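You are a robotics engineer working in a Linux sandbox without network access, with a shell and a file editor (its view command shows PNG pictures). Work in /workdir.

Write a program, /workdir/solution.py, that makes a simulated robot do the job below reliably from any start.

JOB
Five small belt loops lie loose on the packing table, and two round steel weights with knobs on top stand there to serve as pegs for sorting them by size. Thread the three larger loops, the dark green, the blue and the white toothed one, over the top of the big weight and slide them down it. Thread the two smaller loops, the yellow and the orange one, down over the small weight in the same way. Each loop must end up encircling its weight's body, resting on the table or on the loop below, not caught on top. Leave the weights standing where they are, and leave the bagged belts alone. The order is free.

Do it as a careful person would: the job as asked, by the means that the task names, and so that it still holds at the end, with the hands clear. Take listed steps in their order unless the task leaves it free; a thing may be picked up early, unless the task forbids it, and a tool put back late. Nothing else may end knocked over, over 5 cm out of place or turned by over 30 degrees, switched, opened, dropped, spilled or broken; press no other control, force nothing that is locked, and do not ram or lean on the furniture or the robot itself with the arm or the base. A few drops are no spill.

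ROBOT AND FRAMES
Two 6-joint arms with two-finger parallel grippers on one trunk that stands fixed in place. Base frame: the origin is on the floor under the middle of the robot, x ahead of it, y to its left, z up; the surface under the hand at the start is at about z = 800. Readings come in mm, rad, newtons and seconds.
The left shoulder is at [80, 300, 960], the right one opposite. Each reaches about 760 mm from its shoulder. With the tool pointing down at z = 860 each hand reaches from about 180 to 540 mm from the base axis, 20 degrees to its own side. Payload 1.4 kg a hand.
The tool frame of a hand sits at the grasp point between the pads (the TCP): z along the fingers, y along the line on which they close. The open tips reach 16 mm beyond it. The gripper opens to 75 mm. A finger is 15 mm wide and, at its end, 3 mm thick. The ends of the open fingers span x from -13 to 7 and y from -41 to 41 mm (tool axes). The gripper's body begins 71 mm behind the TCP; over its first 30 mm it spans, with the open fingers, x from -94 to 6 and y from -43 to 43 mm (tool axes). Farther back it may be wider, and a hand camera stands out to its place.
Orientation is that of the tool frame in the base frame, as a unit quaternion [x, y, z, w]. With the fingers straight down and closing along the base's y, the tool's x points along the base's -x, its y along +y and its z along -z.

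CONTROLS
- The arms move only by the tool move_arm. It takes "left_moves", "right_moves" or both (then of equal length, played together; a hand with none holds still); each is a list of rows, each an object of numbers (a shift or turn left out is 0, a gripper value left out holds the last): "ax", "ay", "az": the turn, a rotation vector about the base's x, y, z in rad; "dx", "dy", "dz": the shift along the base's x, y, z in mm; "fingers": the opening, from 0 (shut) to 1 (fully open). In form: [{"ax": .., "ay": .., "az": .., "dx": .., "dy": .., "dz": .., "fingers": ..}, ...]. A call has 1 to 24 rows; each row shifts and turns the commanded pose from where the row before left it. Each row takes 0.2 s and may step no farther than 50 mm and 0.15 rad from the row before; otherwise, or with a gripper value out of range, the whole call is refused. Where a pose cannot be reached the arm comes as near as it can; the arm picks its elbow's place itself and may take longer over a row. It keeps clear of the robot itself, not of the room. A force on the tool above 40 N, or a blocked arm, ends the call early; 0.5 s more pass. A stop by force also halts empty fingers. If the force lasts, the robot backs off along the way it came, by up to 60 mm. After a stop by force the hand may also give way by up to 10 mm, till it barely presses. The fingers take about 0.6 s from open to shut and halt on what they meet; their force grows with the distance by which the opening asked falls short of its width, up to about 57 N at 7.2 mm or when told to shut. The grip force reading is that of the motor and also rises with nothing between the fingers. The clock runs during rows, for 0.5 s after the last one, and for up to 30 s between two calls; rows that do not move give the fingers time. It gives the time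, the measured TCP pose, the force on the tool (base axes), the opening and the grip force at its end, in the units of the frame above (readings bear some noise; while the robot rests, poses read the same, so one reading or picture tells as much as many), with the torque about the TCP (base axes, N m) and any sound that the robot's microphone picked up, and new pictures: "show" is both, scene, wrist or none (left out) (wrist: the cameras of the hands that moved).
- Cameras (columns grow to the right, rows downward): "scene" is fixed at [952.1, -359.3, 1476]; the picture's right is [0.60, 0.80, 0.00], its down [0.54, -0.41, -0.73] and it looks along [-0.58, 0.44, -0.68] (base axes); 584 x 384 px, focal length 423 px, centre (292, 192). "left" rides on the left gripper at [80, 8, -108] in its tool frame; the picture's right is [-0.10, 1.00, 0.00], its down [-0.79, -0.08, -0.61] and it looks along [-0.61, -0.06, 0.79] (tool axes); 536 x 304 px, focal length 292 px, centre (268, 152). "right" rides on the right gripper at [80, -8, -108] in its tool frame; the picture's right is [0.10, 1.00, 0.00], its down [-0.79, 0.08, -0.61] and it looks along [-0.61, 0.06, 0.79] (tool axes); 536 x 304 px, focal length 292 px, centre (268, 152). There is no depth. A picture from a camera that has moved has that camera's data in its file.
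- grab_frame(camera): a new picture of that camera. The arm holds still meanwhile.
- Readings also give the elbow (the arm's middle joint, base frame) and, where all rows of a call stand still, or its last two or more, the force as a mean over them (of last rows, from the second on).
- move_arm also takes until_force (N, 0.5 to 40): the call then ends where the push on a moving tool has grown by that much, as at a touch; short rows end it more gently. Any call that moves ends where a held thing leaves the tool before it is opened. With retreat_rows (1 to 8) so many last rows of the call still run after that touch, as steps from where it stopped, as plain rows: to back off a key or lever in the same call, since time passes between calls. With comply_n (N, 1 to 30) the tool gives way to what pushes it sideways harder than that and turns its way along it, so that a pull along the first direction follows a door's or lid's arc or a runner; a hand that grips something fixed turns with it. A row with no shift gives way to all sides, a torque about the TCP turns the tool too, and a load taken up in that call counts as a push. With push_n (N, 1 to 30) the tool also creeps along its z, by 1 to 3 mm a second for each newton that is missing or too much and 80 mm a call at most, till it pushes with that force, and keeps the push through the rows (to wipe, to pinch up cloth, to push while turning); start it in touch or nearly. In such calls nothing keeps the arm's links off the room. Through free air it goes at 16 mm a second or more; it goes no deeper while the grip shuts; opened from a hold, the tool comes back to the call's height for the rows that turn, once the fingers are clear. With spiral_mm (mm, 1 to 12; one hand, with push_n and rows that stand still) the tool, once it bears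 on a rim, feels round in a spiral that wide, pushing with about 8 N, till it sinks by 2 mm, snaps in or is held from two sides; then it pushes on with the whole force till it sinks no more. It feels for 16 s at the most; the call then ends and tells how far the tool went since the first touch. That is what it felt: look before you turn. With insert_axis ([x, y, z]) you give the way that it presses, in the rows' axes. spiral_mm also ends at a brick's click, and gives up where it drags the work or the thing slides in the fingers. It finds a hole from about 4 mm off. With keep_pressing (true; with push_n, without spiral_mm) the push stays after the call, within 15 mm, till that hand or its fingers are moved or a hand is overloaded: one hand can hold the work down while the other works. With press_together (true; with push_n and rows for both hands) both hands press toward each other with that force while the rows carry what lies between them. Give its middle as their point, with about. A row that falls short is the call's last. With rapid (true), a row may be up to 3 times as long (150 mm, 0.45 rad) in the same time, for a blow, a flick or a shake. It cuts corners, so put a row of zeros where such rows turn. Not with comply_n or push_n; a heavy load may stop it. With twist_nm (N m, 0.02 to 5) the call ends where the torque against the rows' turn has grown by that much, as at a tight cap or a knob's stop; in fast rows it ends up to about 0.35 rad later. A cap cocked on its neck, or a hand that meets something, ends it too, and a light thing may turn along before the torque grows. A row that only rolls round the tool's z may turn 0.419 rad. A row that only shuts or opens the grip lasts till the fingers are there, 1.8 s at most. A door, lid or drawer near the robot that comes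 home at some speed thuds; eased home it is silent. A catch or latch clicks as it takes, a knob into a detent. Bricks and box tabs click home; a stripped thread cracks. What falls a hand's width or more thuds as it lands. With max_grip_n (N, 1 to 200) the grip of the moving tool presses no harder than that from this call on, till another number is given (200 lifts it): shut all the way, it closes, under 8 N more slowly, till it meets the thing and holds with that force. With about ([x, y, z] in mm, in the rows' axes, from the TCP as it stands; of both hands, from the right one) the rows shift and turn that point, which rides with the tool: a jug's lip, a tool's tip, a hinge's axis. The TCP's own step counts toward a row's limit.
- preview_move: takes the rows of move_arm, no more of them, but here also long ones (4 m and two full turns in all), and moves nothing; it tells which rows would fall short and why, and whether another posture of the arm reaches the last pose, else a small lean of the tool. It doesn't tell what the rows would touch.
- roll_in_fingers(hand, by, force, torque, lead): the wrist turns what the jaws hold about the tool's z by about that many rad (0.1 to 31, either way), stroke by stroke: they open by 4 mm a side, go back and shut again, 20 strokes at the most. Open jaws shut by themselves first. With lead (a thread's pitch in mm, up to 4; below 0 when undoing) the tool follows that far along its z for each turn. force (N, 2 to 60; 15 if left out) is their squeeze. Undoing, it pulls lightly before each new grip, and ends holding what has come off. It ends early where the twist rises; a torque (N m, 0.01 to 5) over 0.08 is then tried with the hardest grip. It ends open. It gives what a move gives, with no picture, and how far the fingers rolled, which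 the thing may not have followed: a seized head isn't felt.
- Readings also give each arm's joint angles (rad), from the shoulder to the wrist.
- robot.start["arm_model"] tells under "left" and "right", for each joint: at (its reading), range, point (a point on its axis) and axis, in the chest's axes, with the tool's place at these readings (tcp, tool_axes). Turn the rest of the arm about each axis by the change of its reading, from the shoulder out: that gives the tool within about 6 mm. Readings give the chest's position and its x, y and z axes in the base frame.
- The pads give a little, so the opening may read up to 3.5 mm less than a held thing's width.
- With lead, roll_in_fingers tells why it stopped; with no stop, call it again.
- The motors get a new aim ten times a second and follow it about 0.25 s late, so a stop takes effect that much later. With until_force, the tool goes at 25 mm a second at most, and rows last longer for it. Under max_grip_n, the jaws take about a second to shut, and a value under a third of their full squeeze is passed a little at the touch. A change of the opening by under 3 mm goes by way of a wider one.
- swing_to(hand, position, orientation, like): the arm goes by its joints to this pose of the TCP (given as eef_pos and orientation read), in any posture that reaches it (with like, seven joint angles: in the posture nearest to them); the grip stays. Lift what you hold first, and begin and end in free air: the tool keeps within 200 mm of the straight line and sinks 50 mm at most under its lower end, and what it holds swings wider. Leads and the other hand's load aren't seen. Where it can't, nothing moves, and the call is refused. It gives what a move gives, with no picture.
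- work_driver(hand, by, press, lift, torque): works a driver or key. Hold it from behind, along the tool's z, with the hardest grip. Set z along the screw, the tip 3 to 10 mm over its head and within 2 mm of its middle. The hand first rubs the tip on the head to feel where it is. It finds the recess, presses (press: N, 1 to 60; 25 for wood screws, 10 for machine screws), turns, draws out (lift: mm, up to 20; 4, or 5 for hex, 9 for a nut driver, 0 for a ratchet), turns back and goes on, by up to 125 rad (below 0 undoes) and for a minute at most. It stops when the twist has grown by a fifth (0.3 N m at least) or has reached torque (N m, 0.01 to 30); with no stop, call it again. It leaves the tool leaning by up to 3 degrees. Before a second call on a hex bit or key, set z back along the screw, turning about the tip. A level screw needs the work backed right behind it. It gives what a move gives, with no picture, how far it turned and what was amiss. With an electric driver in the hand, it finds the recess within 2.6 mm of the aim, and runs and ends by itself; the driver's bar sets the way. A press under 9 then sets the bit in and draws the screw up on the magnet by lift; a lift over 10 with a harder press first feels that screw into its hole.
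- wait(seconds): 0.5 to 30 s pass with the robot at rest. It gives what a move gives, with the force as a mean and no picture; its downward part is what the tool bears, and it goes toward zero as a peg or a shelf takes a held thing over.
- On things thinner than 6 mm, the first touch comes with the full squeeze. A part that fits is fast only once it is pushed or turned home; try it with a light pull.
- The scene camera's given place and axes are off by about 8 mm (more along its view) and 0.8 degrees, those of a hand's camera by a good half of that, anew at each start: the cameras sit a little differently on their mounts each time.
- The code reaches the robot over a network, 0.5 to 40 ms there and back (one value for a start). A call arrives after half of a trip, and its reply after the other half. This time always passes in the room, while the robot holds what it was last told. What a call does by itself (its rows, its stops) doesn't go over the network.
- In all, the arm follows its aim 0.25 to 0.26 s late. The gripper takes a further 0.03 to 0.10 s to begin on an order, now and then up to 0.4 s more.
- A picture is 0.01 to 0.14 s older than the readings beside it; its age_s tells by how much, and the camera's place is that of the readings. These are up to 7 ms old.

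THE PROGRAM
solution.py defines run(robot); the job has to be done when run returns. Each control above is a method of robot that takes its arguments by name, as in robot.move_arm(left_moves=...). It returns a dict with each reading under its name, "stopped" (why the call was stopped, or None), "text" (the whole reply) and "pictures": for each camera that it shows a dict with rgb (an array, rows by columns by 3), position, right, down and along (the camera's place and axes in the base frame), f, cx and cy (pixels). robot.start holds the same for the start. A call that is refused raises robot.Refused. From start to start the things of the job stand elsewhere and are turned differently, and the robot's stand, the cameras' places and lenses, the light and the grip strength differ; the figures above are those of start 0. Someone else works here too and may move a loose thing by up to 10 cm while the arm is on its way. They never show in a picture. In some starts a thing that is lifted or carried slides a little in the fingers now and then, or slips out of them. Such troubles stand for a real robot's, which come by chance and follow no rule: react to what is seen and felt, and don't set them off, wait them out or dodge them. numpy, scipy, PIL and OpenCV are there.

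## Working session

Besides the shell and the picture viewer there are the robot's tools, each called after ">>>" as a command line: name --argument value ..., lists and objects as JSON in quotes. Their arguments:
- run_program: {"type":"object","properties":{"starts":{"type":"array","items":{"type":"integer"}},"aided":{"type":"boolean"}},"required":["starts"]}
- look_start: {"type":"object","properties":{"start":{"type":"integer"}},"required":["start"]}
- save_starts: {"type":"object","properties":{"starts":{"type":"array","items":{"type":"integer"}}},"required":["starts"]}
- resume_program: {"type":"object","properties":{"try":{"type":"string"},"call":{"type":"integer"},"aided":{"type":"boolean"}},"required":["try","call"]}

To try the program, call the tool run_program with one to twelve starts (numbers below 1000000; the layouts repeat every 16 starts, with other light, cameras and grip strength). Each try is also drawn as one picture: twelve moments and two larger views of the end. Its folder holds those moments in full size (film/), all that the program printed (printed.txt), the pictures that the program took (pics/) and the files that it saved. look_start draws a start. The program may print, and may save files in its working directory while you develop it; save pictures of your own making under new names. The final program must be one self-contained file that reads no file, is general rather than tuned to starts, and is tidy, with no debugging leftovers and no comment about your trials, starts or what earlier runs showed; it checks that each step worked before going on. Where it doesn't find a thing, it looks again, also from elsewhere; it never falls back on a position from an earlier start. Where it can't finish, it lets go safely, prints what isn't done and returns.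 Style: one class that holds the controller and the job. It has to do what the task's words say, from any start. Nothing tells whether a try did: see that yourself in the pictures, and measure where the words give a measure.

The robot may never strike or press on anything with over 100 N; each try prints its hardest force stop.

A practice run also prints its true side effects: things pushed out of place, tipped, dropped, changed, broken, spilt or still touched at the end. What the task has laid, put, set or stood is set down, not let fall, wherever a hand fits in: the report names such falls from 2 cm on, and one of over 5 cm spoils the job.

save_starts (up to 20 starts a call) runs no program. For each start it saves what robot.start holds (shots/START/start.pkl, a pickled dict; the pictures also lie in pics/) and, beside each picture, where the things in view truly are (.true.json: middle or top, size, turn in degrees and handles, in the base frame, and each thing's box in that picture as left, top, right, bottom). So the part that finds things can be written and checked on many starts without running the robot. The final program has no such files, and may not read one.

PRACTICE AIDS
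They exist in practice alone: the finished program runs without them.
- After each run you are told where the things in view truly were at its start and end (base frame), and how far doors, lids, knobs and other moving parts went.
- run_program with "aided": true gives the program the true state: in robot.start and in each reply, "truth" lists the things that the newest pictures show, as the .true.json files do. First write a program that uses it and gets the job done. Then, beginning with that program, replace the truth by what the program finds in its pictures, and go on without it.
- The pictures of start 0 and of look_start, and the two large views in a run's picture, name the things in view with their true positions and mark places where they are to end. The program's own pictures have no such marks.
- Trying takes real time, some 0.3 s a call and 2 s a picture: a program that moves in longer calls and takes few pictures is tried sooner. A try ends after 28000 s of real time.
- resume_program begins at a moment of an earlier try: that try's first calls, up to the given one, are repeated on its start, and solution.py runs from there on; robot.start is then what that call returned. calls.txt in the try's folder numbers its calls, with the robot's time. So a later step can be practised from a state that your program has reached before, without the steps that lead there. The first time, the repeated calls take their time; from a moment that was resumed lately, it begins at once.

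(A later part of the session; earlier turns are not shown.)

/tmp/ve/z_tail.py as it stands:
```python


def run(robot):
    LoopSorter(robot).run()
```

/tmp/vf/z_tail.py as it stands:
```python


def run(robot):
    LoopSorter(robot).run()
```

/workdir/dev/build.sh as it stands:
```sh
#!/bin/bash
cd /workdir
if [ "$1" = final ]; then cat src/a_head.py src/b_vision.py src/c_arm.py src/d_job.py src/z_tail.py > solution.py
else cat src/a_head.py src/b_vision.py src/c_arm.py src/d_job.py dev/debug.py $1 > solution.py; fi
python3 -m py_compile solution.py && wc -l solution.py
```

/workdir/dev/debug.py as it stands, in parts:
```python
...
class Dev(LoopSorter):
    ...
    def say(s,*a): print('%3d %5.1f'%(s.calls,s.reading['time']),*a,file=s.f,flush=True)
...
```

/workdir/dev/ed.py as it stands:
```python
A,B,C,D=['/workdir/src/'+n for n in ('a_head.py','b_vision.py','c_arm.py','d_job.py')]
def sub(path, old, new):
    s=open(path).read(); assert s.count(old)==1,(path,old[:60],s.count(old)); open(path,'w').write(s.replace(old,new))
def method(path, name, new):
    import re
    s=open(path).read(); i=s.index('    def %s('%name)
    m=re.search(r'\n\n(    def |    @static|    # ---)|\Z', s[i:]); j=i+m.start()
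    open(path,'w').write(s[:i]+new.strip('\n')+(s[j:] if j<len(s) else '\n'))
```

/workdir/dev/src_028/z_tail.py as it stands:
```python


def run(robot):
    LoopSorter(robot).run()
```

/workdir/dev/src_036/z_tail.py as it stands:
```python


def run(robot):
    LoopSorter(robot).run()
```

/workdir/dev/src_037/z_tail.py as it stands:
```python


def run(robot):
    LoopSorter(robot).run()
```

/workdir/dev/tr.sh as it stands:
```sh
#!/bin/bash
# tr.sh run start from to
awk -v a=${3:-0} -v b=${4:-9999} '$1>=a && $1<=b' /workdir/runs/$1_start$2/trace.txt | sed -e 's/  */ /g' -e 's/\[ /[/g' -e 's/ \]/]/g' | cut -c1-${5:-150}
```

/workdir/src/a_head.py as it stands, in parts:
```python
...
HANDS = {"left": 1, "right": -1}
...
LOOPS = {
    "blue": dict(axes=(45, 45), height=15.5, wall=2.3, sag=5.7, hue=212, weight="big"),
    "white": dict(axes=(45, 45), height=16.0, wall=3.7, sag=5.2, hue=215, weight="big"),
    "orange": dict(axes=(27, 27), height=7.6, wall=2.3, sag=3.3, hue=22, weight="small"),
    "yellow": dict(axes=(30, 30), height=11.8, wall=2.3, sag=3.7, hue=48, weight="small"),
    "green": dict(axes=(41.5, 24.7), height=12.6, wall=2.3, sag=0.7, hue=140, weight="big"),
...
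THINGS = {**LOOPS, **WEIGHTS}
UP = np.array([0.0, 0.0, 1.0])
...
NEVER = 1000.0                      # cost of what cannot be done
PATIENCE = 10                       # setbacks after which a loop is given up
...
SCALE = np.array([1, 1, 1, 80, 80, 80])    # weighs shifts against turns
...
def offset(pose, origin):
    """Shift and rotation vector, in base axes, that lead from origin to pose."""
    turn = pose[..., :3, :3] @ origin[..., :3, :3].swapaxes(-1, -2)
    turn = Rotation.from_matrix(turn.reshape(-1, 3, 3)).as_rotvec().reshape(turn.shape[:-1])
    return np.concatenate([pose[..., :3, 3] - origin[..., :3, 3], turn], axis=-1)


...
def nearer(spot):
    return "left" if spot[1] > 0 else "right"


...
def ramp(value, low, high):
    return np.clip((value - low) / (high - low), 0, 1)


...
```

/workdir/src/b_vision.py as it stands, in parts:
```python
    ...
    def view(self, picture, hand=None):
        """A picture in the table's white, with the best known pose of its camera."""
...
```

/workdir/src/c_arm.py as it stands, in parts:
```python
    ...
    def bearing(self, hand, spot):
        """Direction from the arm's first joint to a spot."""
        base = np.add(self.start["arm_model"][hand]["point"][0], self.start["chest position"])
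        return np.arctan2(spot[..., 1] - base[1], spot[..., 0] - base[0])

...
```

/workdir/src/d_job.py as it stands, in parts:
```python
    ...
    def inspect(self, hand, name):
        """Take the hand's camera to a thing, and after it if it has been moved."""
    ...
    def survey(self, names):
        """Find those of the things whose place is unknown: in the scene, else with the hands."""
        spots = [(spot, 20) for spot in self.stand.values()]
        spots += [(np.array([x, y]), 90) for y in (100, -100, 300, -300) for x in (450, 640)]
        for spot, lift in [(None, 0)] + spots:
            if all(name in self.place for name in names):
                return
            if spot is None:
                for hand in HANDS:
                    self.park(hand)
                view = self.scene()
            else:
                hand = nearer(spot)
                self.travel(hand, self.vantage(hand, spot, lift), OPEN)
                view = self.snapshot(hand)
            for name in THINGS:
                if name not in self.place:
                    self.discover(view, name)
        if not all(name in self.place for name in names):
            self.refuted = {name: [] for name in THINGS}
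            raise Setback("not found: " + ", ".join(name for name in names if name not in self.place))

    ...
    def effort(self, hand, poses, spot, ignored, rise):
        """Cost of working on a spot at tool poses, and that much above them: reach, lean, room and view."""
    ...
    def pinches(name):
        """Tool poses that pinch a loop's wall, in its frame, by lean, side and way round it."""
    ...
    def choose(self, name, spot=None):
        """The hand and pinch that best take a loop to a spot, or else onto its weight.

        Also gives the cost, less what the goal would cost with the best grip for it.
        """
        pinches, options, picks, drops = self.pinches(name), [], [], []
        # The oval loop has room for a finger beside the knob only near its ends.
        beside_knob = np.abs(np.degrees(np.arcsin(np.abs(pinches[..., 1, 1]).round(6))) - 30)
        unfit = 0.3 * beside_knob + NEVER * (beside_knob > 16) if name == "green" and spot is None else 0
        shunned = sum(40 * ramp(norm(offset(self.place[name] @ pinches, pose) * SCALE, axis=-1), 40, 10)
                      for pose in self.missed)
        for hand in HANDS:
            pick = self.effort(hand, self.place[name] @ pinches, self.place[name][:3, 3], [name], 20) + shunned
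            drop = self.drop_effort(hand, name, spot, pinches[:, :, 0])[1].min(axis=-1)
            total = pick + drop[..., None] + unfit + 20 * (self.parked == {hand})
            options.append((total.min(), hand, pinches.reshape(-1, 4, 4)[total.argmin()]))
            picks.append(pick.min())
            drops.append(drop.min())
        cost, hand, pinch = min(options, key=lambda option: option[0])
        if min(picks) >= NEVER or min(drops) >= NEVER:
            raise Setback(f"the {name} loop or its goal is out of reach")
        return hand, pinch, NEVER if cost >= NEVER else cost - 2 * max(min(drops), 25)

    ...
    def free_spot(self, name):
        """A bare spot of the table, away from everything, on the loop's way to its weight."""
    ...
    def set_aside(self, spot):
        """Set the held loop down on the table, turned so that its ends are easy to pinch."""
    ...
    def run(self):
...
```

```bash
cd /workdir; cat > /tmp/e.py <<'EOF'
exec(open('dev/ed.py').read())
sub(D,'''        for hand in HANDS:
            pick = self.effort(hand, self.place[name] @ pinches, self.place[name][:3, 3], [name], 20) + shunned''','''        for hand in HANDS:
            pick = self.effort(hand, place @ pinches, place[:3, 3], [name], 20) + shunned''')
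sub(D,'''        pinches, options, picks, drops = self.pinches(name), [], [], []''','''        place, pinches, options, picks, drops = self.place[name], self.pinches(name), [], [], []''')
sub(D,'''        shunned = sum(40 * ramp(norm(offset(self.place[name] @ pinches, pose) * SCALE, axis=-1), 40, 10)''','''        shunned = sum(40 * ramp(norm(offset(place @ pinches, pose) * SCALE, axis=-1), 40, 10)''')
EOF
python3 /tmp/e.py; awk 'length>110' src/*.py; dev/build.sh; sed -n 24,31p runs/037_start154/calls.txt
```

```text
1189 solution.py
24 41.2 s move_arm
25 42.3 s move_arm
26 43.9 s move_arm
27 44.6 s move_arm
28 47.3 s move_arm
29 49.3 s move_arm
30 50.0 s move_arm
31 66.0 s grab_frame
```

>>> resume_program --try "037_start154" --call 28 --aided true

```text
start 154: the program ran to its end; ended at 316 s after 175 calls; force stops 0; side effects: none; picture: runs/038_start154/film.png
truly, at the start (base frame, mm): 60 mm flat belt middle [483.0, 44.0, 806.0], turned 32.0 degrees; check weight middle [590.0, 176.0, 819.0], turned -81.0 degrees; 54 mm flat belt middle [417.0, 225.0, 804.0], turned -140.0 degrees; 90 mm timing belt middle [490.0, -70.0, 808.0], turned -83.0 degrees; check weight middle [581.0, -89.0, 833.0], turned 178.0 degrees; 90 mm flat belt middle [501.0, -193.0, 808.0], turned -29.0 degrees; green belt middle [670.0, -154.0, 806.0], turned -6.0 degrees; packing list middle [790.0, 280.0, 800.0], its own corners [[736.0, 163.0, 800.0], [918.0, 268.0, 801.0], [844.0, 397.0, 800.0], [662.0, 292.0, 800.0]], 100% lying open
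truly, at the end (base frame, mm): 60 mm flat belt middle [588.0, 182.0, 814.0], turned 58.0 degrees; check weight middle [590.0, 176.0, 819.0], turned -81.0 degrees; 54 mm flat belt middle [589.0, 180.0, 804.0], turned -132.0 degrees; 90 mm timing belt middle [574.0, -157.0, 824.0], turned -98.0 degrees; check weight middle [578.0, -162.0, 833.0], turned -180.0 degrees; 90 mm flat belt middle [576.0, -168.0, 808.0], turned -49.0 degrees; green belt middle [580.0, -158.0, 850.0], turned 90.0 degrees
Done: the blue loop lies round the body of the big weight.
Done: the white loop lies round the body of the big weight.
Done: the orange loop lies round the body of the small weight.
Done: the yellow loop lies round the body of the small weight.
Not done in full: the green loop lies round the neck of the big weight, on its shoulder. Its hole is narrower than the body.
```

```bash
cd /workdir; grep -n "green" runs/038_start154/trace.txt | sed -e 's/  */ /g' | cut -c1-170 | head -50; cat > dev/x4.py <<'EOF'
def experiment(d):
    rng=np.random.default_rng(int(d.start['right_eef_pos'][0]*10+d.start['left_eef_pos'][1]*1000))
    for hand, picture in d.start["pictures"].items():
        if hand in HANDS: d.view(picture, hand)
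    d.survey(list(THINGS))
    todo=[]
    for w in ('big','small'):
        for name in rng.permutation([n for n in LOOPS if n not in todo]):
            name=str(name); done=False
            for _ in range(12):
                p=d.place[w][:3,3]; h=nearer(p); a=d.bearing(h,p)+rng.uniform(-.35,.35)
                r=THINGS[w]['axes'][0]+LOOPS[name]['axes'][0]+rng.uniform(10,45)
                spot=p+r*np.array([np.cos(a),np.sin(a),0])+3*UP
                if any(norm(spot[:2]-q[:2,3])<THINGS[o]['axes'][0]+LOOPS[name]['axes'][0]+8 for o,q in d.place.items() if o!=name): continue
                try: hand,pinch,ex=d.choose(name,spot)
                except Setback: break
                if ex>=NEVER: break
                try:
                    d.inspect(hand,w); 
                    if norm(d.place[w][:3,3]-p)>20: continue
                    d.inspect(hand,name); hand,pinch,ex=d.choose(name,spot)
                    if ex>=NEVER: break
                    d.pick(hand,name,pinch); d.set_aside(spot); done=True
                except Setback as e:
                    print('staging failed',e)
                    if d.held: d.set_aside(d.free_spot(d.held))
                break
            if done:
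                todo.append(name); print('staged',name,'behind',w,round(r),spot.round()); d.say('STAGED',name,w,r); break
    for n in LOOPS:
        d.moves[n]=0
        if n not in todo: d.setbacks[n]=PATIENCE
    d.place.clear(); d.stand.clear(); d.missed.clear()
    d.report=lambda:print(todo,'threaded',d.threaded)
    d.run()
EOF
dev/build.sh dev/x4.py
```

```text
8: 4 52.4 discover v1 None green [ 665.2 -156.9 800. ] 0 [670.0, -154.0, 806.0] 0
12: 6 62.1 match v2 green 0.85 [ 1.8 5.1 -19.8] [ 0.1 3.7 -4.8] n 114 sp 31.3
15: 7 62.1 CHOOSE green [550. -40. 803.] right lean 47 nu 90 excess 95
18: 10 68.7 match v4 green 0.75 [ 6.1 -6.1 5.6] [-0.4 -0.1 0.9] n 82 sp 10.6
25: 16 77.9 match v5 green 0.64 [-0.9 -0.7 -1.9] [-3.4 0.1 4.9] n 84 sp 5.0
31: 23 89.9 TRUTH green [669.0, -155.0, 905.0] -> [419.0, -281.0, 806.0] tilt 0
32: 23 89.9 match v7 green 0.13 [ 4.5 -4.4 -5. ] [-6.1 -5.4 -0.6] n 91 sp 3.0
221:147 274.6 match v45 green 0.86 [ 3.8 -4.7 2.7] [ 0.5 -0.5 3.6] n 118 sp 18.5
223:147 274.6 CHOOSE green None right lean 30 nu 30 excess 0
226:150 280.3 match v46 green 0.84 [-0.6 -0.6 -9.8] [ 0.1 1. -1.2] n 99 sp 7.5
233:156 289.2 match v47 green 0.84 [-2.2 2.5 3.8] [ 0.7 -1.6 -4.9] n 83 sp 5.0
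235:158 292.0 match v48 green 0.82 [-0.3 0.4 0. ] [-0. 0.1 -0.4] n 83 sp 5.0
238:158 292.0 DESCENT green (array([ 0., 3., 74.]), 3.0) (array([ 0. , 3. , 52.1]), 3.0) (array([ 0. , 3. , 44.1]), 3.0)
241:161 296.7 match v49 green 0.85 [ 0.2 -0.2 0. ] [-0. -0.1 -0.2] n 83 sp 5.0
245:163 299.0 match v50 green 0.80 [-0.1 0.1 0.1] [ 0. 0. -0.1] n 83 sp 5.0
249:165 301.8 match v51 green 0.75 [-0.4 -0.1 0.2] [-0.2 0.2 -0.3] n 66 sp 5.0
253:167 304.4 match v52 green 0.64 [-0.4 -0.1 0.3] [-0.2 0.2 -0. ] n 60 sp 5.0
258:170 308.4 match v53 green 0.61 [ 1.3 0.3 -6.5] [-0.1 -0. -2.2] n 67 sp 3.0
263:173 312.5 match v54 green 0.74 [ 3. 0.8 -1.5] [ 0.2 -0.3 -1.3] n 82 sp 4.0
1224 solution.py
```

>>> run_program --starts '[160,161,162,163,164,165,166,167,168,169,170,171]' --aided true

```text
start 160: the program ran to its end; ended at 237 s after 141 calls; force stops 0; side effects: none; picture: runs/039_start160/film.png
truly, at the start (base frame, mm): 60 mm flat belt middle [412.0, 70.0, 806.0], turned -34.0 degrees; check weight middle [592.0, 124.0, 819.0], turned -86.0 degrees; 54 mm flat belt middle [496.0, 207.0, 804.0], turned 77.0 degrees; 90 mm timing belt middle [438.0, -44.0, 808.0], turned 93.0 degrees; check weight middle [528.0, 51.0, 833.0], turned 10.0 degrees; 90 mm flat belt middle [429.0, -193.0, 808.0], turned -157.0 degrees; green belt middle [611.0, -147.0, 806.0], turned 49.0 degrees; packing list middle [790.0, 280.0, 800.0], its own corners [[736.0, 163.0, 800.0], [918.0, 268.0, 801.0], [844.0, 397.0, 800.0], [662.0, 292.0, 800.0]], 100% lying open
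truly, at the end (base frame, mm): 60 mm flat belt middle [595.0, 129.0, 806.0], turned -20.0 degrees; check weight middle [592.0, 124.0, 819.0], turned -86.0 degrees; 54 mm flat belt middle [496.0, 207.0, 804.0], turned 77.0 degrees; 90 mm timing belt middle [438.0, -44.0, 808.0], turned 93.0 degrees; check weight middle [528.0, 51.0, 833.0], turned 10.0 degrees; 90 mm flat belt middle [429.0, -193.0, 808.0], turned -157.0 degrees; green belt middle [528.0, 50.0, 850.0], turned 70.0 degrees
staged green behind big 112 [613.   7. 803.]
staged yellow behind small 91 [658.  97. 803.]
['green', 'yellow'] threaded ['yellow', 'green']

start 161: the program ran to its end; ended at 211 s after 114 calls; force stops 0; side effects: none; picture: runs/039_start161/film.png
truly, at the start (base frame, mm): 60 mm flat belt middle [421.0, 39.0, 806.0], turned -113.0 degrees; check weight middle [570.0, 154.0, 819.0], turned 45.0 degrees; 54 mm flat belt middle [417.0, 187.0, 804.0], turned -151.0 degrees; 90 mm timing belt middle [481.0, -84.0, 808.0], turned 81.0 degrees; check weight middle [575.0, 0.0, 833.0], turned -15.0 degrees; 90 mm flat belt middle [454.0, -203.0, 808.0], turned 110.0 degrees; green belt middle [699.0, -123.0, 806.0], turned 17.0 degrees; packing list middle [790.0, 280.0, 800.0], its own corners [[736.0, 163.0, 800.0], [918.0, 268.0, 801.0], [844.0, 397.0, 800.0], [662.0, 292.0, 800.0]], 100% lying open
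truly, at the end (base frame, mm): 60 mm flat belt middle [421.0, 39.0, 806.0], turned -113.0 degrees; check weight middle [570.0, 154.0, 819.0], turned 45.0 degrees; 54 mm flat belt middle [417.0, 187.0, 804.0], turned -151.0 degrees; 90 mm timing belt middle [572.0, 6.0, 824.0], turned 100.0 degrees; check weight middle [575.0, 0.0, 833.0], turned -15.0 degrees; 90 mm flat belt middle [578.0, -7.0, 808.0], turned 162.0 degrees; green belt middle [699.0, -123.0, 806.0], turned 17.0 degrees
staged blue behind big 85 [662.  -9. 803.]
staged white behind small 98 [663. 128. 803.]
['blue', 'white'] threaded ['blue', 'white']

start 162: the program ran to its end; ended at 196 s after 108 calls; force stops 0; side effects: none; picture: runs/039_start162/film.png
truly, at the start (base frame, mm): 60 mm flat belt middle [427.0, 34.0, 806.0], turned 92.0 degrees; check weight middle [504.0, 163.0, 819.0], turned -102.0 degrees; 54 mm flat belt middle [396.0, 230.0, 804.0], turned -111.0 degrees; 90 mm timing belt middle [444.0, -66.0, 808.0], turned 154.0 degrees; check weight middle [565.0, -44.0, 833.0], turned -178.0 degrees; 90 mm flat belt middle [414.0, -203.0, 808.0], turned -35.0 degrees; green belt middle [566.0, -146.0, 806.0], turned 33.0 degrees; packing list middle [790.0, 280.0, 800.0], its own corners [[736.0, 163.0, 800.0], [918.0, 268.0, 801.0], [844.0, 397.0, 800.0], [662.0, 292.0, 800.0]], 100% lying open
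truly, at the end (base frame, mm): 60 mm flat belt middle [427.0, 34.0, 806.0], turned 92.0 degrees; check weight middle [504.0, 163.0, 819.0], turned -102.0 degrees; 54 mm flat belt middle [396.0, 230.0, 804.0], turned -111.0 degrees; 90 mm timing belt middle [568.0, -38.0, 824.0], turned 160.0 degrees; check weight middle [565.0, -44.0, 833.0], turned -178.0 degrees; 90 mm flat belt middle [564.0, -52.0, 808.0], turned -31.0 degrees; green belt middle [566.0, -146.0, 806.0], turned 33.0 degrees
staged blue behind big 90 [634.  -6. 803.]
staged white behind small 94 [574. 183. 803.]
['blue', 'white'] threaded ['blue', 'white']

start 163: the program ran to its end; ended at 216 s after 129 calls; force stops 0; side effects: none; picture: runs/039_start163/film.png
truly, at the start (base frame, mm): 60 mm flat belt middle [376.0, 67.0, 806.0], turned 85.0 degrees; check weight middle [487.0, 179.0, 819.0], turned -52.0 degrees; 54 mm flat belt middle [354.0, 241.0, 804.0], turned -20.0 degrees; 90 mm timing belt middle [408.0, -72.0, 808.0], turned -27.0 degrees; check weight middle [544.0, -75.0, 833.0], turned 95.0 degrees; 90 mm flat belt middle [432.0, -201.0, 808.0], turned -35.0 degrees; green belt middle [594.0, -248.0, 806.0], turned -85.0 degrees; packing list middle [740.0, 280.0, 800.0], its own corners [[686.0, 163.0, 800.0], [868.0, 268.0, 801.0], [794.0, 397.0, 800.0], [612.0, 292.0, 800.0]], 100% lying open; bag of belts middle [701.0, -562.0, 890.0], turned 93.0 degrees
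truly, at the end (base frame, mm): 60 mm flat belt middle [376.0, 67.0, 806.0], turned 85.0 degrees; check weight middle [486.0, 175.0, 819.0], turned -53.0 degrees; 54 mm flat belt middle [487.0, 178.0, 804.0], turned -9.0 degrees; 90 mm timing belt middle [408.0, -72.0, 808.0], turned -27.0 degrees; check weight middle [544.0, -75.0, 833.0], turned 95.0 degrees; 90 mm flat belt middle [432.0, -201.0, 808.0], turned -35.0 degrees; green belt middle [542.0, -76.0, 850.0], turned -83.0 degrees
staged green behind big 108 [650. -51. 803.]
staged orange behind small 71 [554. 165. 803.]
['green', 'orange'] threaded ['orange', 'green']

start 164: the program ran to its end; ended at 276 s after 153 calls; force stops 1, the hardest at 40 N; side effects: none; picture: runs/039_start164/film.png
truly, at the start (base frame, mm): 60 mm flat belt middle [391.0, 122.0, 806.0], turned -33.0 degrees; check weight middle [575.0, 204.0, 819.0], turned -29.0 degrees; 54 mm flat belt middle [449.0, 365.0, 804.0], turned -152.0 degrees; 90 mm timing belt middle [422.0, 14.0, 808.0], turned -71.0 degrees; check weight middle [553.0, 99.0, 833.0], turned 131.0 degrees; 90 mm flat belt middle [418.0, -128.0, 808.0], turned -91.0 degrees; green belt middle [624.0, -116.0, 806.0], turned -7.0 degrees; packing list middle [790.0, 330.0, 800.0], its own corners [[736.0, 213.0, 800.0], [918.0, 318.0, 801.0], [844.0, 447.0, 800.0], [662.0, 342.0, 800.0]], 100% lying open; bag of belts middle [751.0, -512.0, 890.0], turned 93.0 degrees
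truly, at the end (base frame, mm): 60 mm flat belt middle [391.0, 122.0, 806.0], turned -33.0 degrees; check weight middle [575.0, 204.0, 819.0], turned -29.0 degrees; 54 mm flat belt middle [449.0, 365.0, 804.0], turned -152.0 degrees; 90 mm timing belt middle [624.0, 145.0, 824.0], turned -60.0 degrees; check weight middle [628.0, 140.0, 833.0], turned 145.0 degrees; 90 mm flat belt middle [625.0, 146.0, 808.0], turned -125.0 degrees; green belt middle [624.0, -116.0, 806.0], turned -7.0 degrees
staging failed stopped in row 6 (left hand): the force on the tool passed its limit at 40 N (the readings are from after the stop); the commanded pose is now the measured one
staging failed the orange loop or its goal is out of reach
staged white behind big 93 [722. 120. 803.]
staged blue behind small 85 [666. 209. 803.]
['white', 'blue'] threaded ['blue', 'white']

start 165: the program ran to its end; ended at 231 s after 133 calls; force stops 0; side effects: none; picture: runs/039_start165/film.png
truly, at the start (base frame, mm): 60 mm flat belt middle [463.0, 91.0, 806.0], turned 177.0 degrees; check weight middle [564.0, 226.0, 819.0], turned -21.0 degrees; 54 mm flat belt middle [498.0, 348.0, 804.0], turned -107.0 degrees; 90 mm timing belt middle [446.0, -28.0, 808.0], turned 41.0 degrees; check weight middle [567.0, 16.0, 833.0], turned -90.0 degrees; 90 mm flat belt middle [470.0, -159.0, 808.0], turned 30.0 degrees; green belt middle [630.0, -181.0, 806.0], turned -83.0 degrees
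truly, at the end (base frame, mm): 60 mm flat belt middle [562.0, 230.0, 806.0], turned 179.0 degrees; check weight middle [564.0, 225.0, 819.0], turned -22.0 degrees; 54 mm flat belt middle [498.0, 348.0, 804.0], turned -107.0 degrees; 90 mm timing belt middle [446.0, -28.0, 808.0], turned 41.0 degrees; check weight middle [567.0, 16.0, 833.0], turned -90.0 degrees; 90 mm flat belt middle [565.0, 22.0, 808.0], turned 29.0 degrees; green belt middle [630.0, -181.0, 806.0], turned -83.0 degrees
staged yellow behind big 100 [652. -31. 803.]
staged blue behind small 73 [631. 220. 803.]
['yellow', 'blue'] threaded ['blue', 'yellow']

start 166: the program ran to its end; ended at 302 s after 181 calls; force stops 0; side effects: none; picture: runs/039_start166/film.png
truly, at the start (base frame, mm): 60 mm flat belt middle [447.0, 7.0, 806.0], turned -78.0 degrees; check weight middle [631.0, 130.0, 819.0], turned 3.0 degrees; 54 mm flat belt middle [465.0, 171.0, 804.0], turned 45.0 degrees; 90 mm timing belt middle [466.0, -126.0, 808.0], turned 8.0 degrees; check weight middle [609.0, -88.0, 833.0], turned 73.0 degrees; 90 mm flat belt middle [425.0, -241.0, 808.0], turned 71.0 degrees; green belt middle [617.0, -242.0, 806.0], turned 80.0 degrees
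truly, at the end (base frame, mm): 60 mm flat belt middle [700.0, -52.0, 806.0], turned -27.0 degrees; check weight middle [645.0, 126.0, 819.0], turned -3.0 degrees; 54 mm flat belt middle [645.0, 130.0, 804.0], turned 57.0 degrees; 90 mm timing belt middle [466.0, -126.0, 808.0], turned 8.0 degrees; check weight middle [609.0, -88.0, 833.0], turned 73.0 degrees; 90 mm flat belt middle [425.0, -241.0, 808.0], turned 71.0 degrees; green belt middle [617.0, -242.0, 806.0], turned 80.0 degrees
staged yellow behind big 76 [691. -74. 803.]
staged orange behind small 65 [696. 123. 803.]
Setback: the orange loop caught on the small weight.
Setback: the orange loop caught on the small weight.
Setback: the orange loop caught on the small weight.
Setback: the yellow loop or its goal is out of reach.
Setback: the yellow loop or its goal is out of reach.
Setback: the yellow loop or its goal is out of reach.
Setback: the yellow loop or its goal is out of reach.
Setback: the yellow loop or its goal is out of reach.
Setback: the yellow loop or its goal is out of reach.
Setback: the yellow loop or its goal is out of reach.
Setback: the yellow loop or its goal is out of reach.
Setback: the yellow loop or its goal is out of reach.
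Setback: the yellow loop or its goal is out of reach.
['yellow', 'orange'] threaded ['orange']

start 167: the program ran to its end; ended at 322 s after 188 calls; force stops 0; side effects: none; picture: runs/039_start167/film.png
truly, at the start (base frame, mm): 60 mm flat belt middle [383.0, 90.0, 806.0], turned -113.0 degrees; check weight middle [466.0, 110.0, 819.0], turned 90.0 degrees; 54 mm flat belt middle [377.0, 322.0, 804.0], turned -71.0 degrees; 90 mm timing belt middle [412.0, -68.0, 808.0], turned 127.0 degrees; check weight middle [545.0, -40.0, 833.0], turned 98.0 degrees; 90 mm flat belt middle [432.0, -205.0, 808.0], turned 87.0 degrees; green belt middle [658.0, -166.0, 806.0], turned -148.0 degrees; packing list middle [740.0, 280.0, 800.0], its own corners [[686.0, 163.0, 800.0], [868.0, 268.0, 801.0], [794.0, 397.0, 800.0], [612.0, 292.0, 800.0]], 100% lying open; bag of belts middle [701.0, -562.0, 890.0], turned 93.0 degrees
truly, at the end (base frame, mm): 60 mm flat belt middle [383.0, 90.0, 806.0], turned -113.0 degrees; check weight middle [466.0, 110.0, 819.0], turned 90.0 degrees; 54 mm flat belt middle [377.0, 322.0, 804.0], turned -71.0 degrees; 90 mm timing belt middle [546.0, -33.0, 808.0], turned 150.0 degrees; check weight middle [545.0, -41.0, 833.0], turned 98.0 degrees; 90 mm flat belt middle [432.0, -205.0, 808.0], turned 87.0 degrees; green belt middle [544.0, -42.0, 850.0], turned -98.0 degrees; packing list middle [740.0, 280.0, 800.0], its own corners [[686.0, 163.0, 800.0], [868.0, 268.0, 801.0], [794.0, 397.0, 800.0], [612.0, 292.0, 800.0]], 100% lying open
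staged green behind big 94 [612. -18. 803.]
staged white behind small 102 [517.  32. 803.]
Setback: the green loop caught on the big weight.
Setback: the green loop caught on the big weight.
Setback: the green loop caught on the big weight.
['green', 'white'] threaded ['white', 'green']

start 168: the program ran to its end; ended at 192 s after 114 calls; force stops 0; side effects: none; picture: runs/039_start168/film.png
truly, at the start (base frame, mm): 60 mm flat belt middle [355.0, 78.0, 806.0], turned -78.0 degrees; check weight middle [449.0, 201.0, 819.0], turned 158.0 degrees; 54 mm flat belt middle [350.0, 309.0, 804.0], turned 123.0 degrees; 90 mm timing belt middle [326.0, -44.0, 808.0], turned 122.0 degrees; check weight middle [466.0, -48.0, 833.0], turned -63.0 degrees; 90 mm flat belt middle [400.0, -160.0, 808.0], turned 90.0 degrees; green belt middle [541.0, -226.0, 806.0], turned 143.0 degrees; packing list middle [740.0, 330.0, 800.0], its own corners [[686.0, 213.0, 800.0], [868.0, 318.0, 801.0], [794.0, 447.0, 800.0], [612.0, 342.0, 800.0]], 100% lying open; bag of belts middle [701.0, -512.0, 890.0], turned 93.0 degrees
truly, at the end (base frame, mm): 60 mm flat belt middle [355.0, 78.0, 806.0], turned -78.0 degrees; check weight middle [449.0, 201.0, 819.0], turned 158.0 degrees; 54 mm flat belt middle [350.0, 309.0, 804.0], turned 123.0 degrees; 90 mm timing belt middle [465.0, -41.0, 808.0], turned 167.0 degrees; check weight middle [466.0, -48.0, 833.0], turned -63.0 degrees; 90 mm flat belt middle [460.0, -48.0, 824.0], turned 63.0 degrees; green belt middle [541.0, -226.0, 806.0], turned 143.0 degrees
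staged white behind big 96 [534.  29. 803.]
staged blue behind small 104 [547. 222. 803.]
['white', 'blue'] threaded ['white', 'blue']

start 169: the program ran to its end; ended at 215 s after 125 calls; force stops 0; side effects: none; picture: runs/039_start169/film.png
truly, at the start (base frame, mm): 60 mm flat belt middle [581.0, 111.0, 806.0], turned -148.0 degrees; check weight middle [605.0, 237.0, 819.0], turned -44.0 degrees; 54 mm flat belt middle [469.0, 342.0, 804.0], turned -47.0 degrees; 90 mm timing belt middle [499.0, 4.0, 808.0], turned 164.0 degrees; check weight middle [606.0, -30.0, 833.0], turned 74.0 degrees; 90 mm flat belt middle [459.0, -124.0, 808.0], turned 170.0 degrees; green belt middle [698.0, -137.0, 806.0], turned -115.0 degrees
truly, at the end (base frame, mm): 60 mm flat belt middle [602.0, 235.0, 806.0], turned -140.0 degrees; check weight middle [606.0, 239.0, 819.0], turned -44.0 degrees; 54 mm flat belt middle [469.0, 342.0, 804.0], turned -47.0 degrees; 90 mm timing belt middle [499.0, 4.0, 808.0], turned 164.0 degrees; check weight middle [606.0, -30.0, 833.0], turned 74.0 degrees; 90 mm flat belt middle [605.0, -24.0, 808.0], turned 160.0 degrees; green belt middle [698.0, -137.0, 806.0], turned -115.0 degrees
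staged yellow behind big 69 [665.   1. 803.]
staged blue behind small 83 [691. 208. 803.]
['yellow', 'blue'] threaded ['blue', 'yellow']

start 170: the program ran to its end; ended at 287 s after 156 calls; force stops 0; side effects: none; picture: runs/039_start170/film.png
truly, at the start (base frame, mm): 60 mm flat belt middle [483.0, 44.0, 806.0], turned 32.0 degrees; check weight middle [590.0, 176.0, 819.0], turned -81.0 degrees; 54 mm flat belt middle [417.0, 225.0, 804.0], turned -140.0 degrees; 90 mm timing belt middle [490.0, -70.0, 808.0], turned -83.0 degrees; check weight middle [581.0, -89.0, 833.0], turned 178.0 degrees; 90 mm flat belt middle [501.0, -193.0, 808.0], turned -29.0 degrees; green belt middle [670.0, -154.0, 806.0], turned -6.0 degrees; packing list middle [790.0, 280.0, 800.0], its own corners [[736.0, 163.0, 800.0], [918.0, 268.0, 801.0], [844.0, 397.0, 800.0], [662.0, 292.0, 800.0]], 100% lying open
truly, at the end (base frame, mm): 60 mm flat belt middle [584.0, 172.0, 806.0], turned 38.0 degrees; check weight middle [590.0, 176.0, 819.0], turned -81.0 degrees; 54 mm flat belt middle [417.0, 225.0, 804.0], turned -140.0 degrees; 90 mm timing belt middle [577.0, -91.0, 808.0], turned -106.0 degrees; check weight middle [573.0, -86.0, 833.0], turned -179.0 degrees; 90 mm flat belt middle [675.0, -34.0, 808.0], turned 40.0 degrees; green belt middle [670.0, -154.0, 806.0], turned -6.0 degrees
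staged blue behind big 107 [707. -75. 803.]
staged yellow behind small 69 [675. 112. 803.]
Setback: the blue loop is not under the hand.
Setback: the blue loop is not under the hand.
Setback: the blue loop or its goal is out of reach.
Setback: the blue loop is not under the hand.
Setback: the blue loop or its goal is out of reach.
Setback: the blue loop or its goal is out of reach.
Setback: the blue loop or its goal is out of reach.
Setback: the blue loop or its goal is out of reach.
Setback: the blue loop or its goal is out of reach.
Setback: the blue loop or its goal is out of reach.
['blue', 'yellow'] threaded ['white', 'yellow']

start 171: the program ran to its end; ended at 192 s after 111 calls; force stops 0; side effects: none; picture: runs/039_start171/film.png
truly, at the start (base frame, mm): 60 mm flat belt middle [334.0, 149.0, 806.0], turned -54.0 degrees; check weight middle [470.0, 253.0, 819.0], turned 36.0 degrees; 54 mm flat belt middle [390.0, 338.0, 804.0], turned -66.0 degrees; 90 mm timing belt middle [343.0, -37.0, 808.0], turned -168.0 degrees; check weight middle [467.0, 68.0, 833.0], turned -40.0 degrees; 90 mm flat belt middle [384.0, -155.0, 808.0], turned 118.0 degrees; green belt middle [614.0, -95.0, 806.0], turned -160.0 degrees; packing list middle [740.0, 330.0, 800.0], its own corners [[686.0, 213.0, 800.0], [868.0, 318.0, 801.0], [794.0, 447.0, 800.0], [612.0, 342.0, 800.0]], 100% lying open; bag of belts middle [701.0, -512.0, 890.0], turned 93.0 degrees
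truly, at the end (base frame, mm): 60 mm flat belt middle [334.0, 149.0, 806.0], turned -54.0 degrees; check weight middle [470.0, 253.0, 819.0], turned 36.0 degrees; 54 mm flat belt middle [390.0, 338.0, 804.0], turned -66.0 degrees; 90 mm timing belt middle [469.0, 74.0, 824.0], turned -148.0 degrees; check weight middle [467.0, 68.0, 833.0], turned -40.0 degrees; 90 mm flat belt middle [462.0, 64.0, 808.0], turned 154.0 degrees; green belt middle [614.0, -95.0, 806.0], turned -160.0 degrees
staged white behind big 116 [593.  25. 803.]
staged blue behind small 81 [567. 246. 803.]
['white', 'blue'] threaded ['blue', 'white']
```

```bash
cd /workdir; dev/tr.sh 039 164 0 40 190
```

```text
 1 1.2 move l [397.6 297.3 902.4] lean 1 hd -1 miss [-0.4 0.6 -2.6] rot 0.3 F [-3.6, 0.6, -2.7] op 75.1 
 2 3.0 move l [300. 380. 950.] lean 0 hd 17 miss [1.3 3.1 -1.3] rot 0.2 F [2.6, -0.3, 0.9] op 75.1 
 3 4.1 move r [397.9 -301. 902.2] lean 0 hd 0 miss [0.4 0. -1.5] rot 0.2 F [0.4, -0.4, -2.2] op 75.1 
 4 5.8 move r [300. -380. 950.] lean 0 hd -17 miss [2.6 -0.4 -0.7] rot 0.4 F [2.9, -1.0, 1.4] op 75.1 
 5 5.8 discover v3 None blue [435. -104.2 800.] 0 [418.0, -128.0, 808.0] 0
 5 5.8 discover v3 None white [438.5 36. 800.] 0 [422.0, 14.0, 808.0] 0
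 5 5.8 discover v3 None orange [460.8 382.9 800.] 0 [449.0, 365.0, 804.0] 0
 5 5.8 discover v3 None yellow [405.2 141.5 800.] 0 [391.0, 122.0, 806.0] 0
 5 5.8 discover v3 None green [637.4 -96.2 800.] 0 [624.0, -116.0, 806.0] 0
 5 5.8 discover v3 None big [566.7 120.2 800.] 0 [553.0, 99.0, 833.0] 0
 5 5.8 discover v3 None small [588.1 222.8 800.] 0 [575.0, 204.0, 819.0] 0
 5 5.8 CHOOSE yellow [640. 120.9 803.] left lean 35 nu 70 excess -50
 6 13.7 move l [526.1 134.6 903.1] lean 12 hd -20 miss [-0.1 -2.8 0.8] rot 0.2 F [-12.8, 5.3, -2.0] op 75.1 
 7 14.4 TRUTH big [553.0, 99.0, 833.0] -> [628.0, 140.0, 833.0] tilt 0
 7 14.4 match v4 big 0.79 [63.4 14.5 3.6] [2.9 -1.6 0.] n 199 sp 27.4
 7 14.4 fix [2.8 5.1 -1.] [-2.9 1.6 -0.]
 7 14.4 match v4 small 0.73 [-6.1 -20.6 -1.] [0.1 -0. -0.] n 245 sp 15.0
 7 14.4 CHOOSE yellow [700. 119. 803.] left lean 44 nu 70 excess -183
 8 17.4 move l [569.9 152.2 903.5] lean 24 hd -16 miss [2. -2.6 1.3] rot 0.3 F [8.2, -4.5, 0.6] op 75.1 
 9 18.1 match v5 big 0.77 [0.6 6.8 1.4] [0.5 -0.1 -0.] n 231 sp 16.0
 9 18.1 fix [2.4 -0.9 -2.4] [-3.4 1.7 -0.]
 9 18.1 match v5 small 0.71 [-1.3 -1.4 -1.1] [-0.2 0.2 -0.] n 179 sp 15.0
 10 21.1 move l [384.3 151.1 902.] lean 0 hd -25 miss [-1.9 2.2 -1.2] rot 0.2 F [2.8, -0.1, 0.3] op 75.1 
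 11 21.8 match v6 yellow 0.88 [-14.2 -24.5 0.2] [-0.9 0.4 0.] n 119 sp 14.7
 11 21.8 fix [15.9 14.2 -2.1] [-2.5 1.4 -0.]
 11 21.8 CHOOSE yellow [700. 119. 803.] left lean 44 nu 60 excess -174
 12 25.4 move l [386. 115.8 902.4] lean 44 hd -30 miss [0.2 -0.6 -2.2] rot 0.3 F [3.0, -1.9, 0.3] op 30.6 
 13 27.4 move l [386. 115.8 842.2] lean 44 hd -30 miss [1.6 -2. 2.6] rot 0.7 F [0.2, -0.4, 1.6] op 30.6 
 14 28.1 match v7 yellow 0.76 [4.9 -0.6 0.9] [0.4 -0.4 -0.] n 105 sp 8.4
 14 28.1 fix [11.4 15.1 -2.7] [-2.9 1.8 -0.]
 15 29.2 move l [386. 115.8 842.2] lean 44 hd -30 miss [1.8 -1.5 4.2] rot 0.7 F [-2.8, 1.0, -0.1] op 30.6 
 16 30.8 SETBACK stopped in row 6 (left hand): the force on the tool passed its limit at 40 N (the readings are from after the stop); the commanded pose is now the measured one
 16 30.8 CHOOSE orange [695.5 110.7 803.] left lean 40 nu 80 excess -250
 17 33.8 move l [384.2 115.9 902.5] lean 43 hd -30 miss [-1.1 1. -2.9] rot 0.4 F [0.1, 1.9, -2.2] op 30.6 
 18 36.0 move l [569.9 152.2 903.5] lean 24 hd -16 miss [-1. -1.5 -2.5] rot 0.2 F [-7.1, 2.2, -1.1] op 74.8 
 19 36.7 match v8 big 0.80 [9.4 16.7 -1.2] [0.7 0.2 -0.] n 234 sp 14.5
 19 36.7 fix [1.5 0.1 -1.8] [-3.5 1.6 -0.]
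 19 36.7 match v8 small 0.73 [-0.2 0.7 -1.2] [-0.1 0.2 -0.] n 163 sp 15.0
 20 40.2 move l [438.3 378.3 902.] lean 0 hd 12 miss [-1.1 -0.3 0.6] rot 0.1 F [-4.1, 0.0, -0.6] op 74.8 
 21 41.0 match v9 orange 0.90 [-16.4 -17.6 -2.8] [0. 1.6 0.] n 118 sp 17.0
 21 41.0 fix [15. 17.8 0.9] [-3.6 0. -0.1]
 21 41.0 SETBACK the orange loop or its goal is out of reach
 21 41.0 CHOOSE white [721.7 119.8 803.] left lean 47 nu 60 excess -221
 22 45.7 move l [569.9 152.6 903.5] lean 24 hd -16 miss [-0.1 0.6 0.6] rot 0.4 F [-7.7, 2.2, -0.2] op 74.8 
 23 46.4 match v10 big 0.79 [15.6 14.8 4.8] [-0.2 -1.7 0.] n 231 sp 16.7
 23 46.4 fix [2.4 2.7 -1.7] [-3.4 1.7 -0.]
 23 46.4 match v10 small 0.70 [0.7 0.4 -1.2] [-0.1 0.2 -0.] n 215 sp 15.0
 24 49.5 move l [419.6 49.2 902.] lean 0 hd -35 miss [-2.3 1.2 1.2] rot 0.5 F [0.3, -0.3, 1.2] op 74.8 
 25 50.3 match v11 white 0.67 [-16.5 -25.5 1.8] [-1.2 -0.3 0.] n 138 sp 14.8
 25 50.3 fix [19.5 17.5 -2.7] [-2.1 2.1 0.]
 25 50.3 CHOOSE white [721.7 119.8 803.] left lean 44 nu 50 excess -158
 26 54.2 move l [408.3 3.3 902.4] lean 44 hd -40 miss [-0.3 -0.4 0.2] rot 0.3 F [0.7, 1.9, -1.6] op 29.9 
 27 55.9 move l [408.3 3.3 846.4] lean 44 hd -40 miss [1.3 -1.4 2.2] rot 0.4 F [0.5, 0.2, 2.2] op 29.9 
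 28 56.6 match v12 white 0.69 [4.3 -2.7 1.8] [-0.1 -0.7 -0.] n 132 sp 8.7
 28 56.6 fix [15.7 20.1 -4.1] [-2.1 2.8 0.]
 29 58.2 move l [408.3 3.3 846.4] lean 44 hd -40 miss [-0.2 0.4 0.9] rot 0.4 F [-2.2, 2.6, 1.0] op 29.9 
 30 60.6 move l [408.3 3.3 809.4] lean 44 hd -40 miss [-0.8 0.3 -6.6] rot 0.2 F [-2.4, 2.1, 8.0] op 29.9 T
 31 61.7 move l [408.3 3.3 824.] lean 44 hd -40 miss [0.5 0.2 -0.3] rot 0.3 F [-0.1, 0.6, -2.7] op 29.9 T
 32 62.8 grip 0.0 -> 6.8
 33 65.2 move l [409.2 2. 918.5] lean 44 hd -40 miss [1.4 -0.4 -0.5] rot 0.3 F [-0.4, 0.8, -1.9] op 6.8 
 34 65.9 match v13 white 0.78 [1.2 3.5 0.6] [1. -1.2 0.] n 106 sp 5.0
 35 69.3 move l [690.7 92.6 918.9] lean 44 hd -40 miss [1.5 -0.7 -4.] rot 4.9 F [1.0, -0.2, 1.1] op 5.8 
 36 71.4 move l [690.7 92.6 839.9] lean 44 hd -40 miss [-0.7 -0.5 -4.4] rot 0.6 F [-1.2, 0.2, 1.1] op 5.8 
 37 73.2 move l [690.7 92.6 817.9] lean 44 hd -40 miss [-2.4 3.5 -6.4] rot 1.3 F [3.7, -0.3, 3.1] op 5.8 T
 38 74.3 grip 10.8 -> 10.9
 39 76.1 move l [693.1 89.1 836.2] lean 45 hd -40 miss [-2.8 -0.7 -6.7] rot 0.6 F [-2.3, 0.5, -0.8] op 10.9 T
 40 76.8 TRUTH white [422.0, 15.0, 902.0] -> [704.0, 106.0, 808.0] tilt 0
 40 76.8 match v14 white 0.19 [0.4 2.1 -0.2] [2.6 4.7 0.1] n 73 sp 3.0
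```

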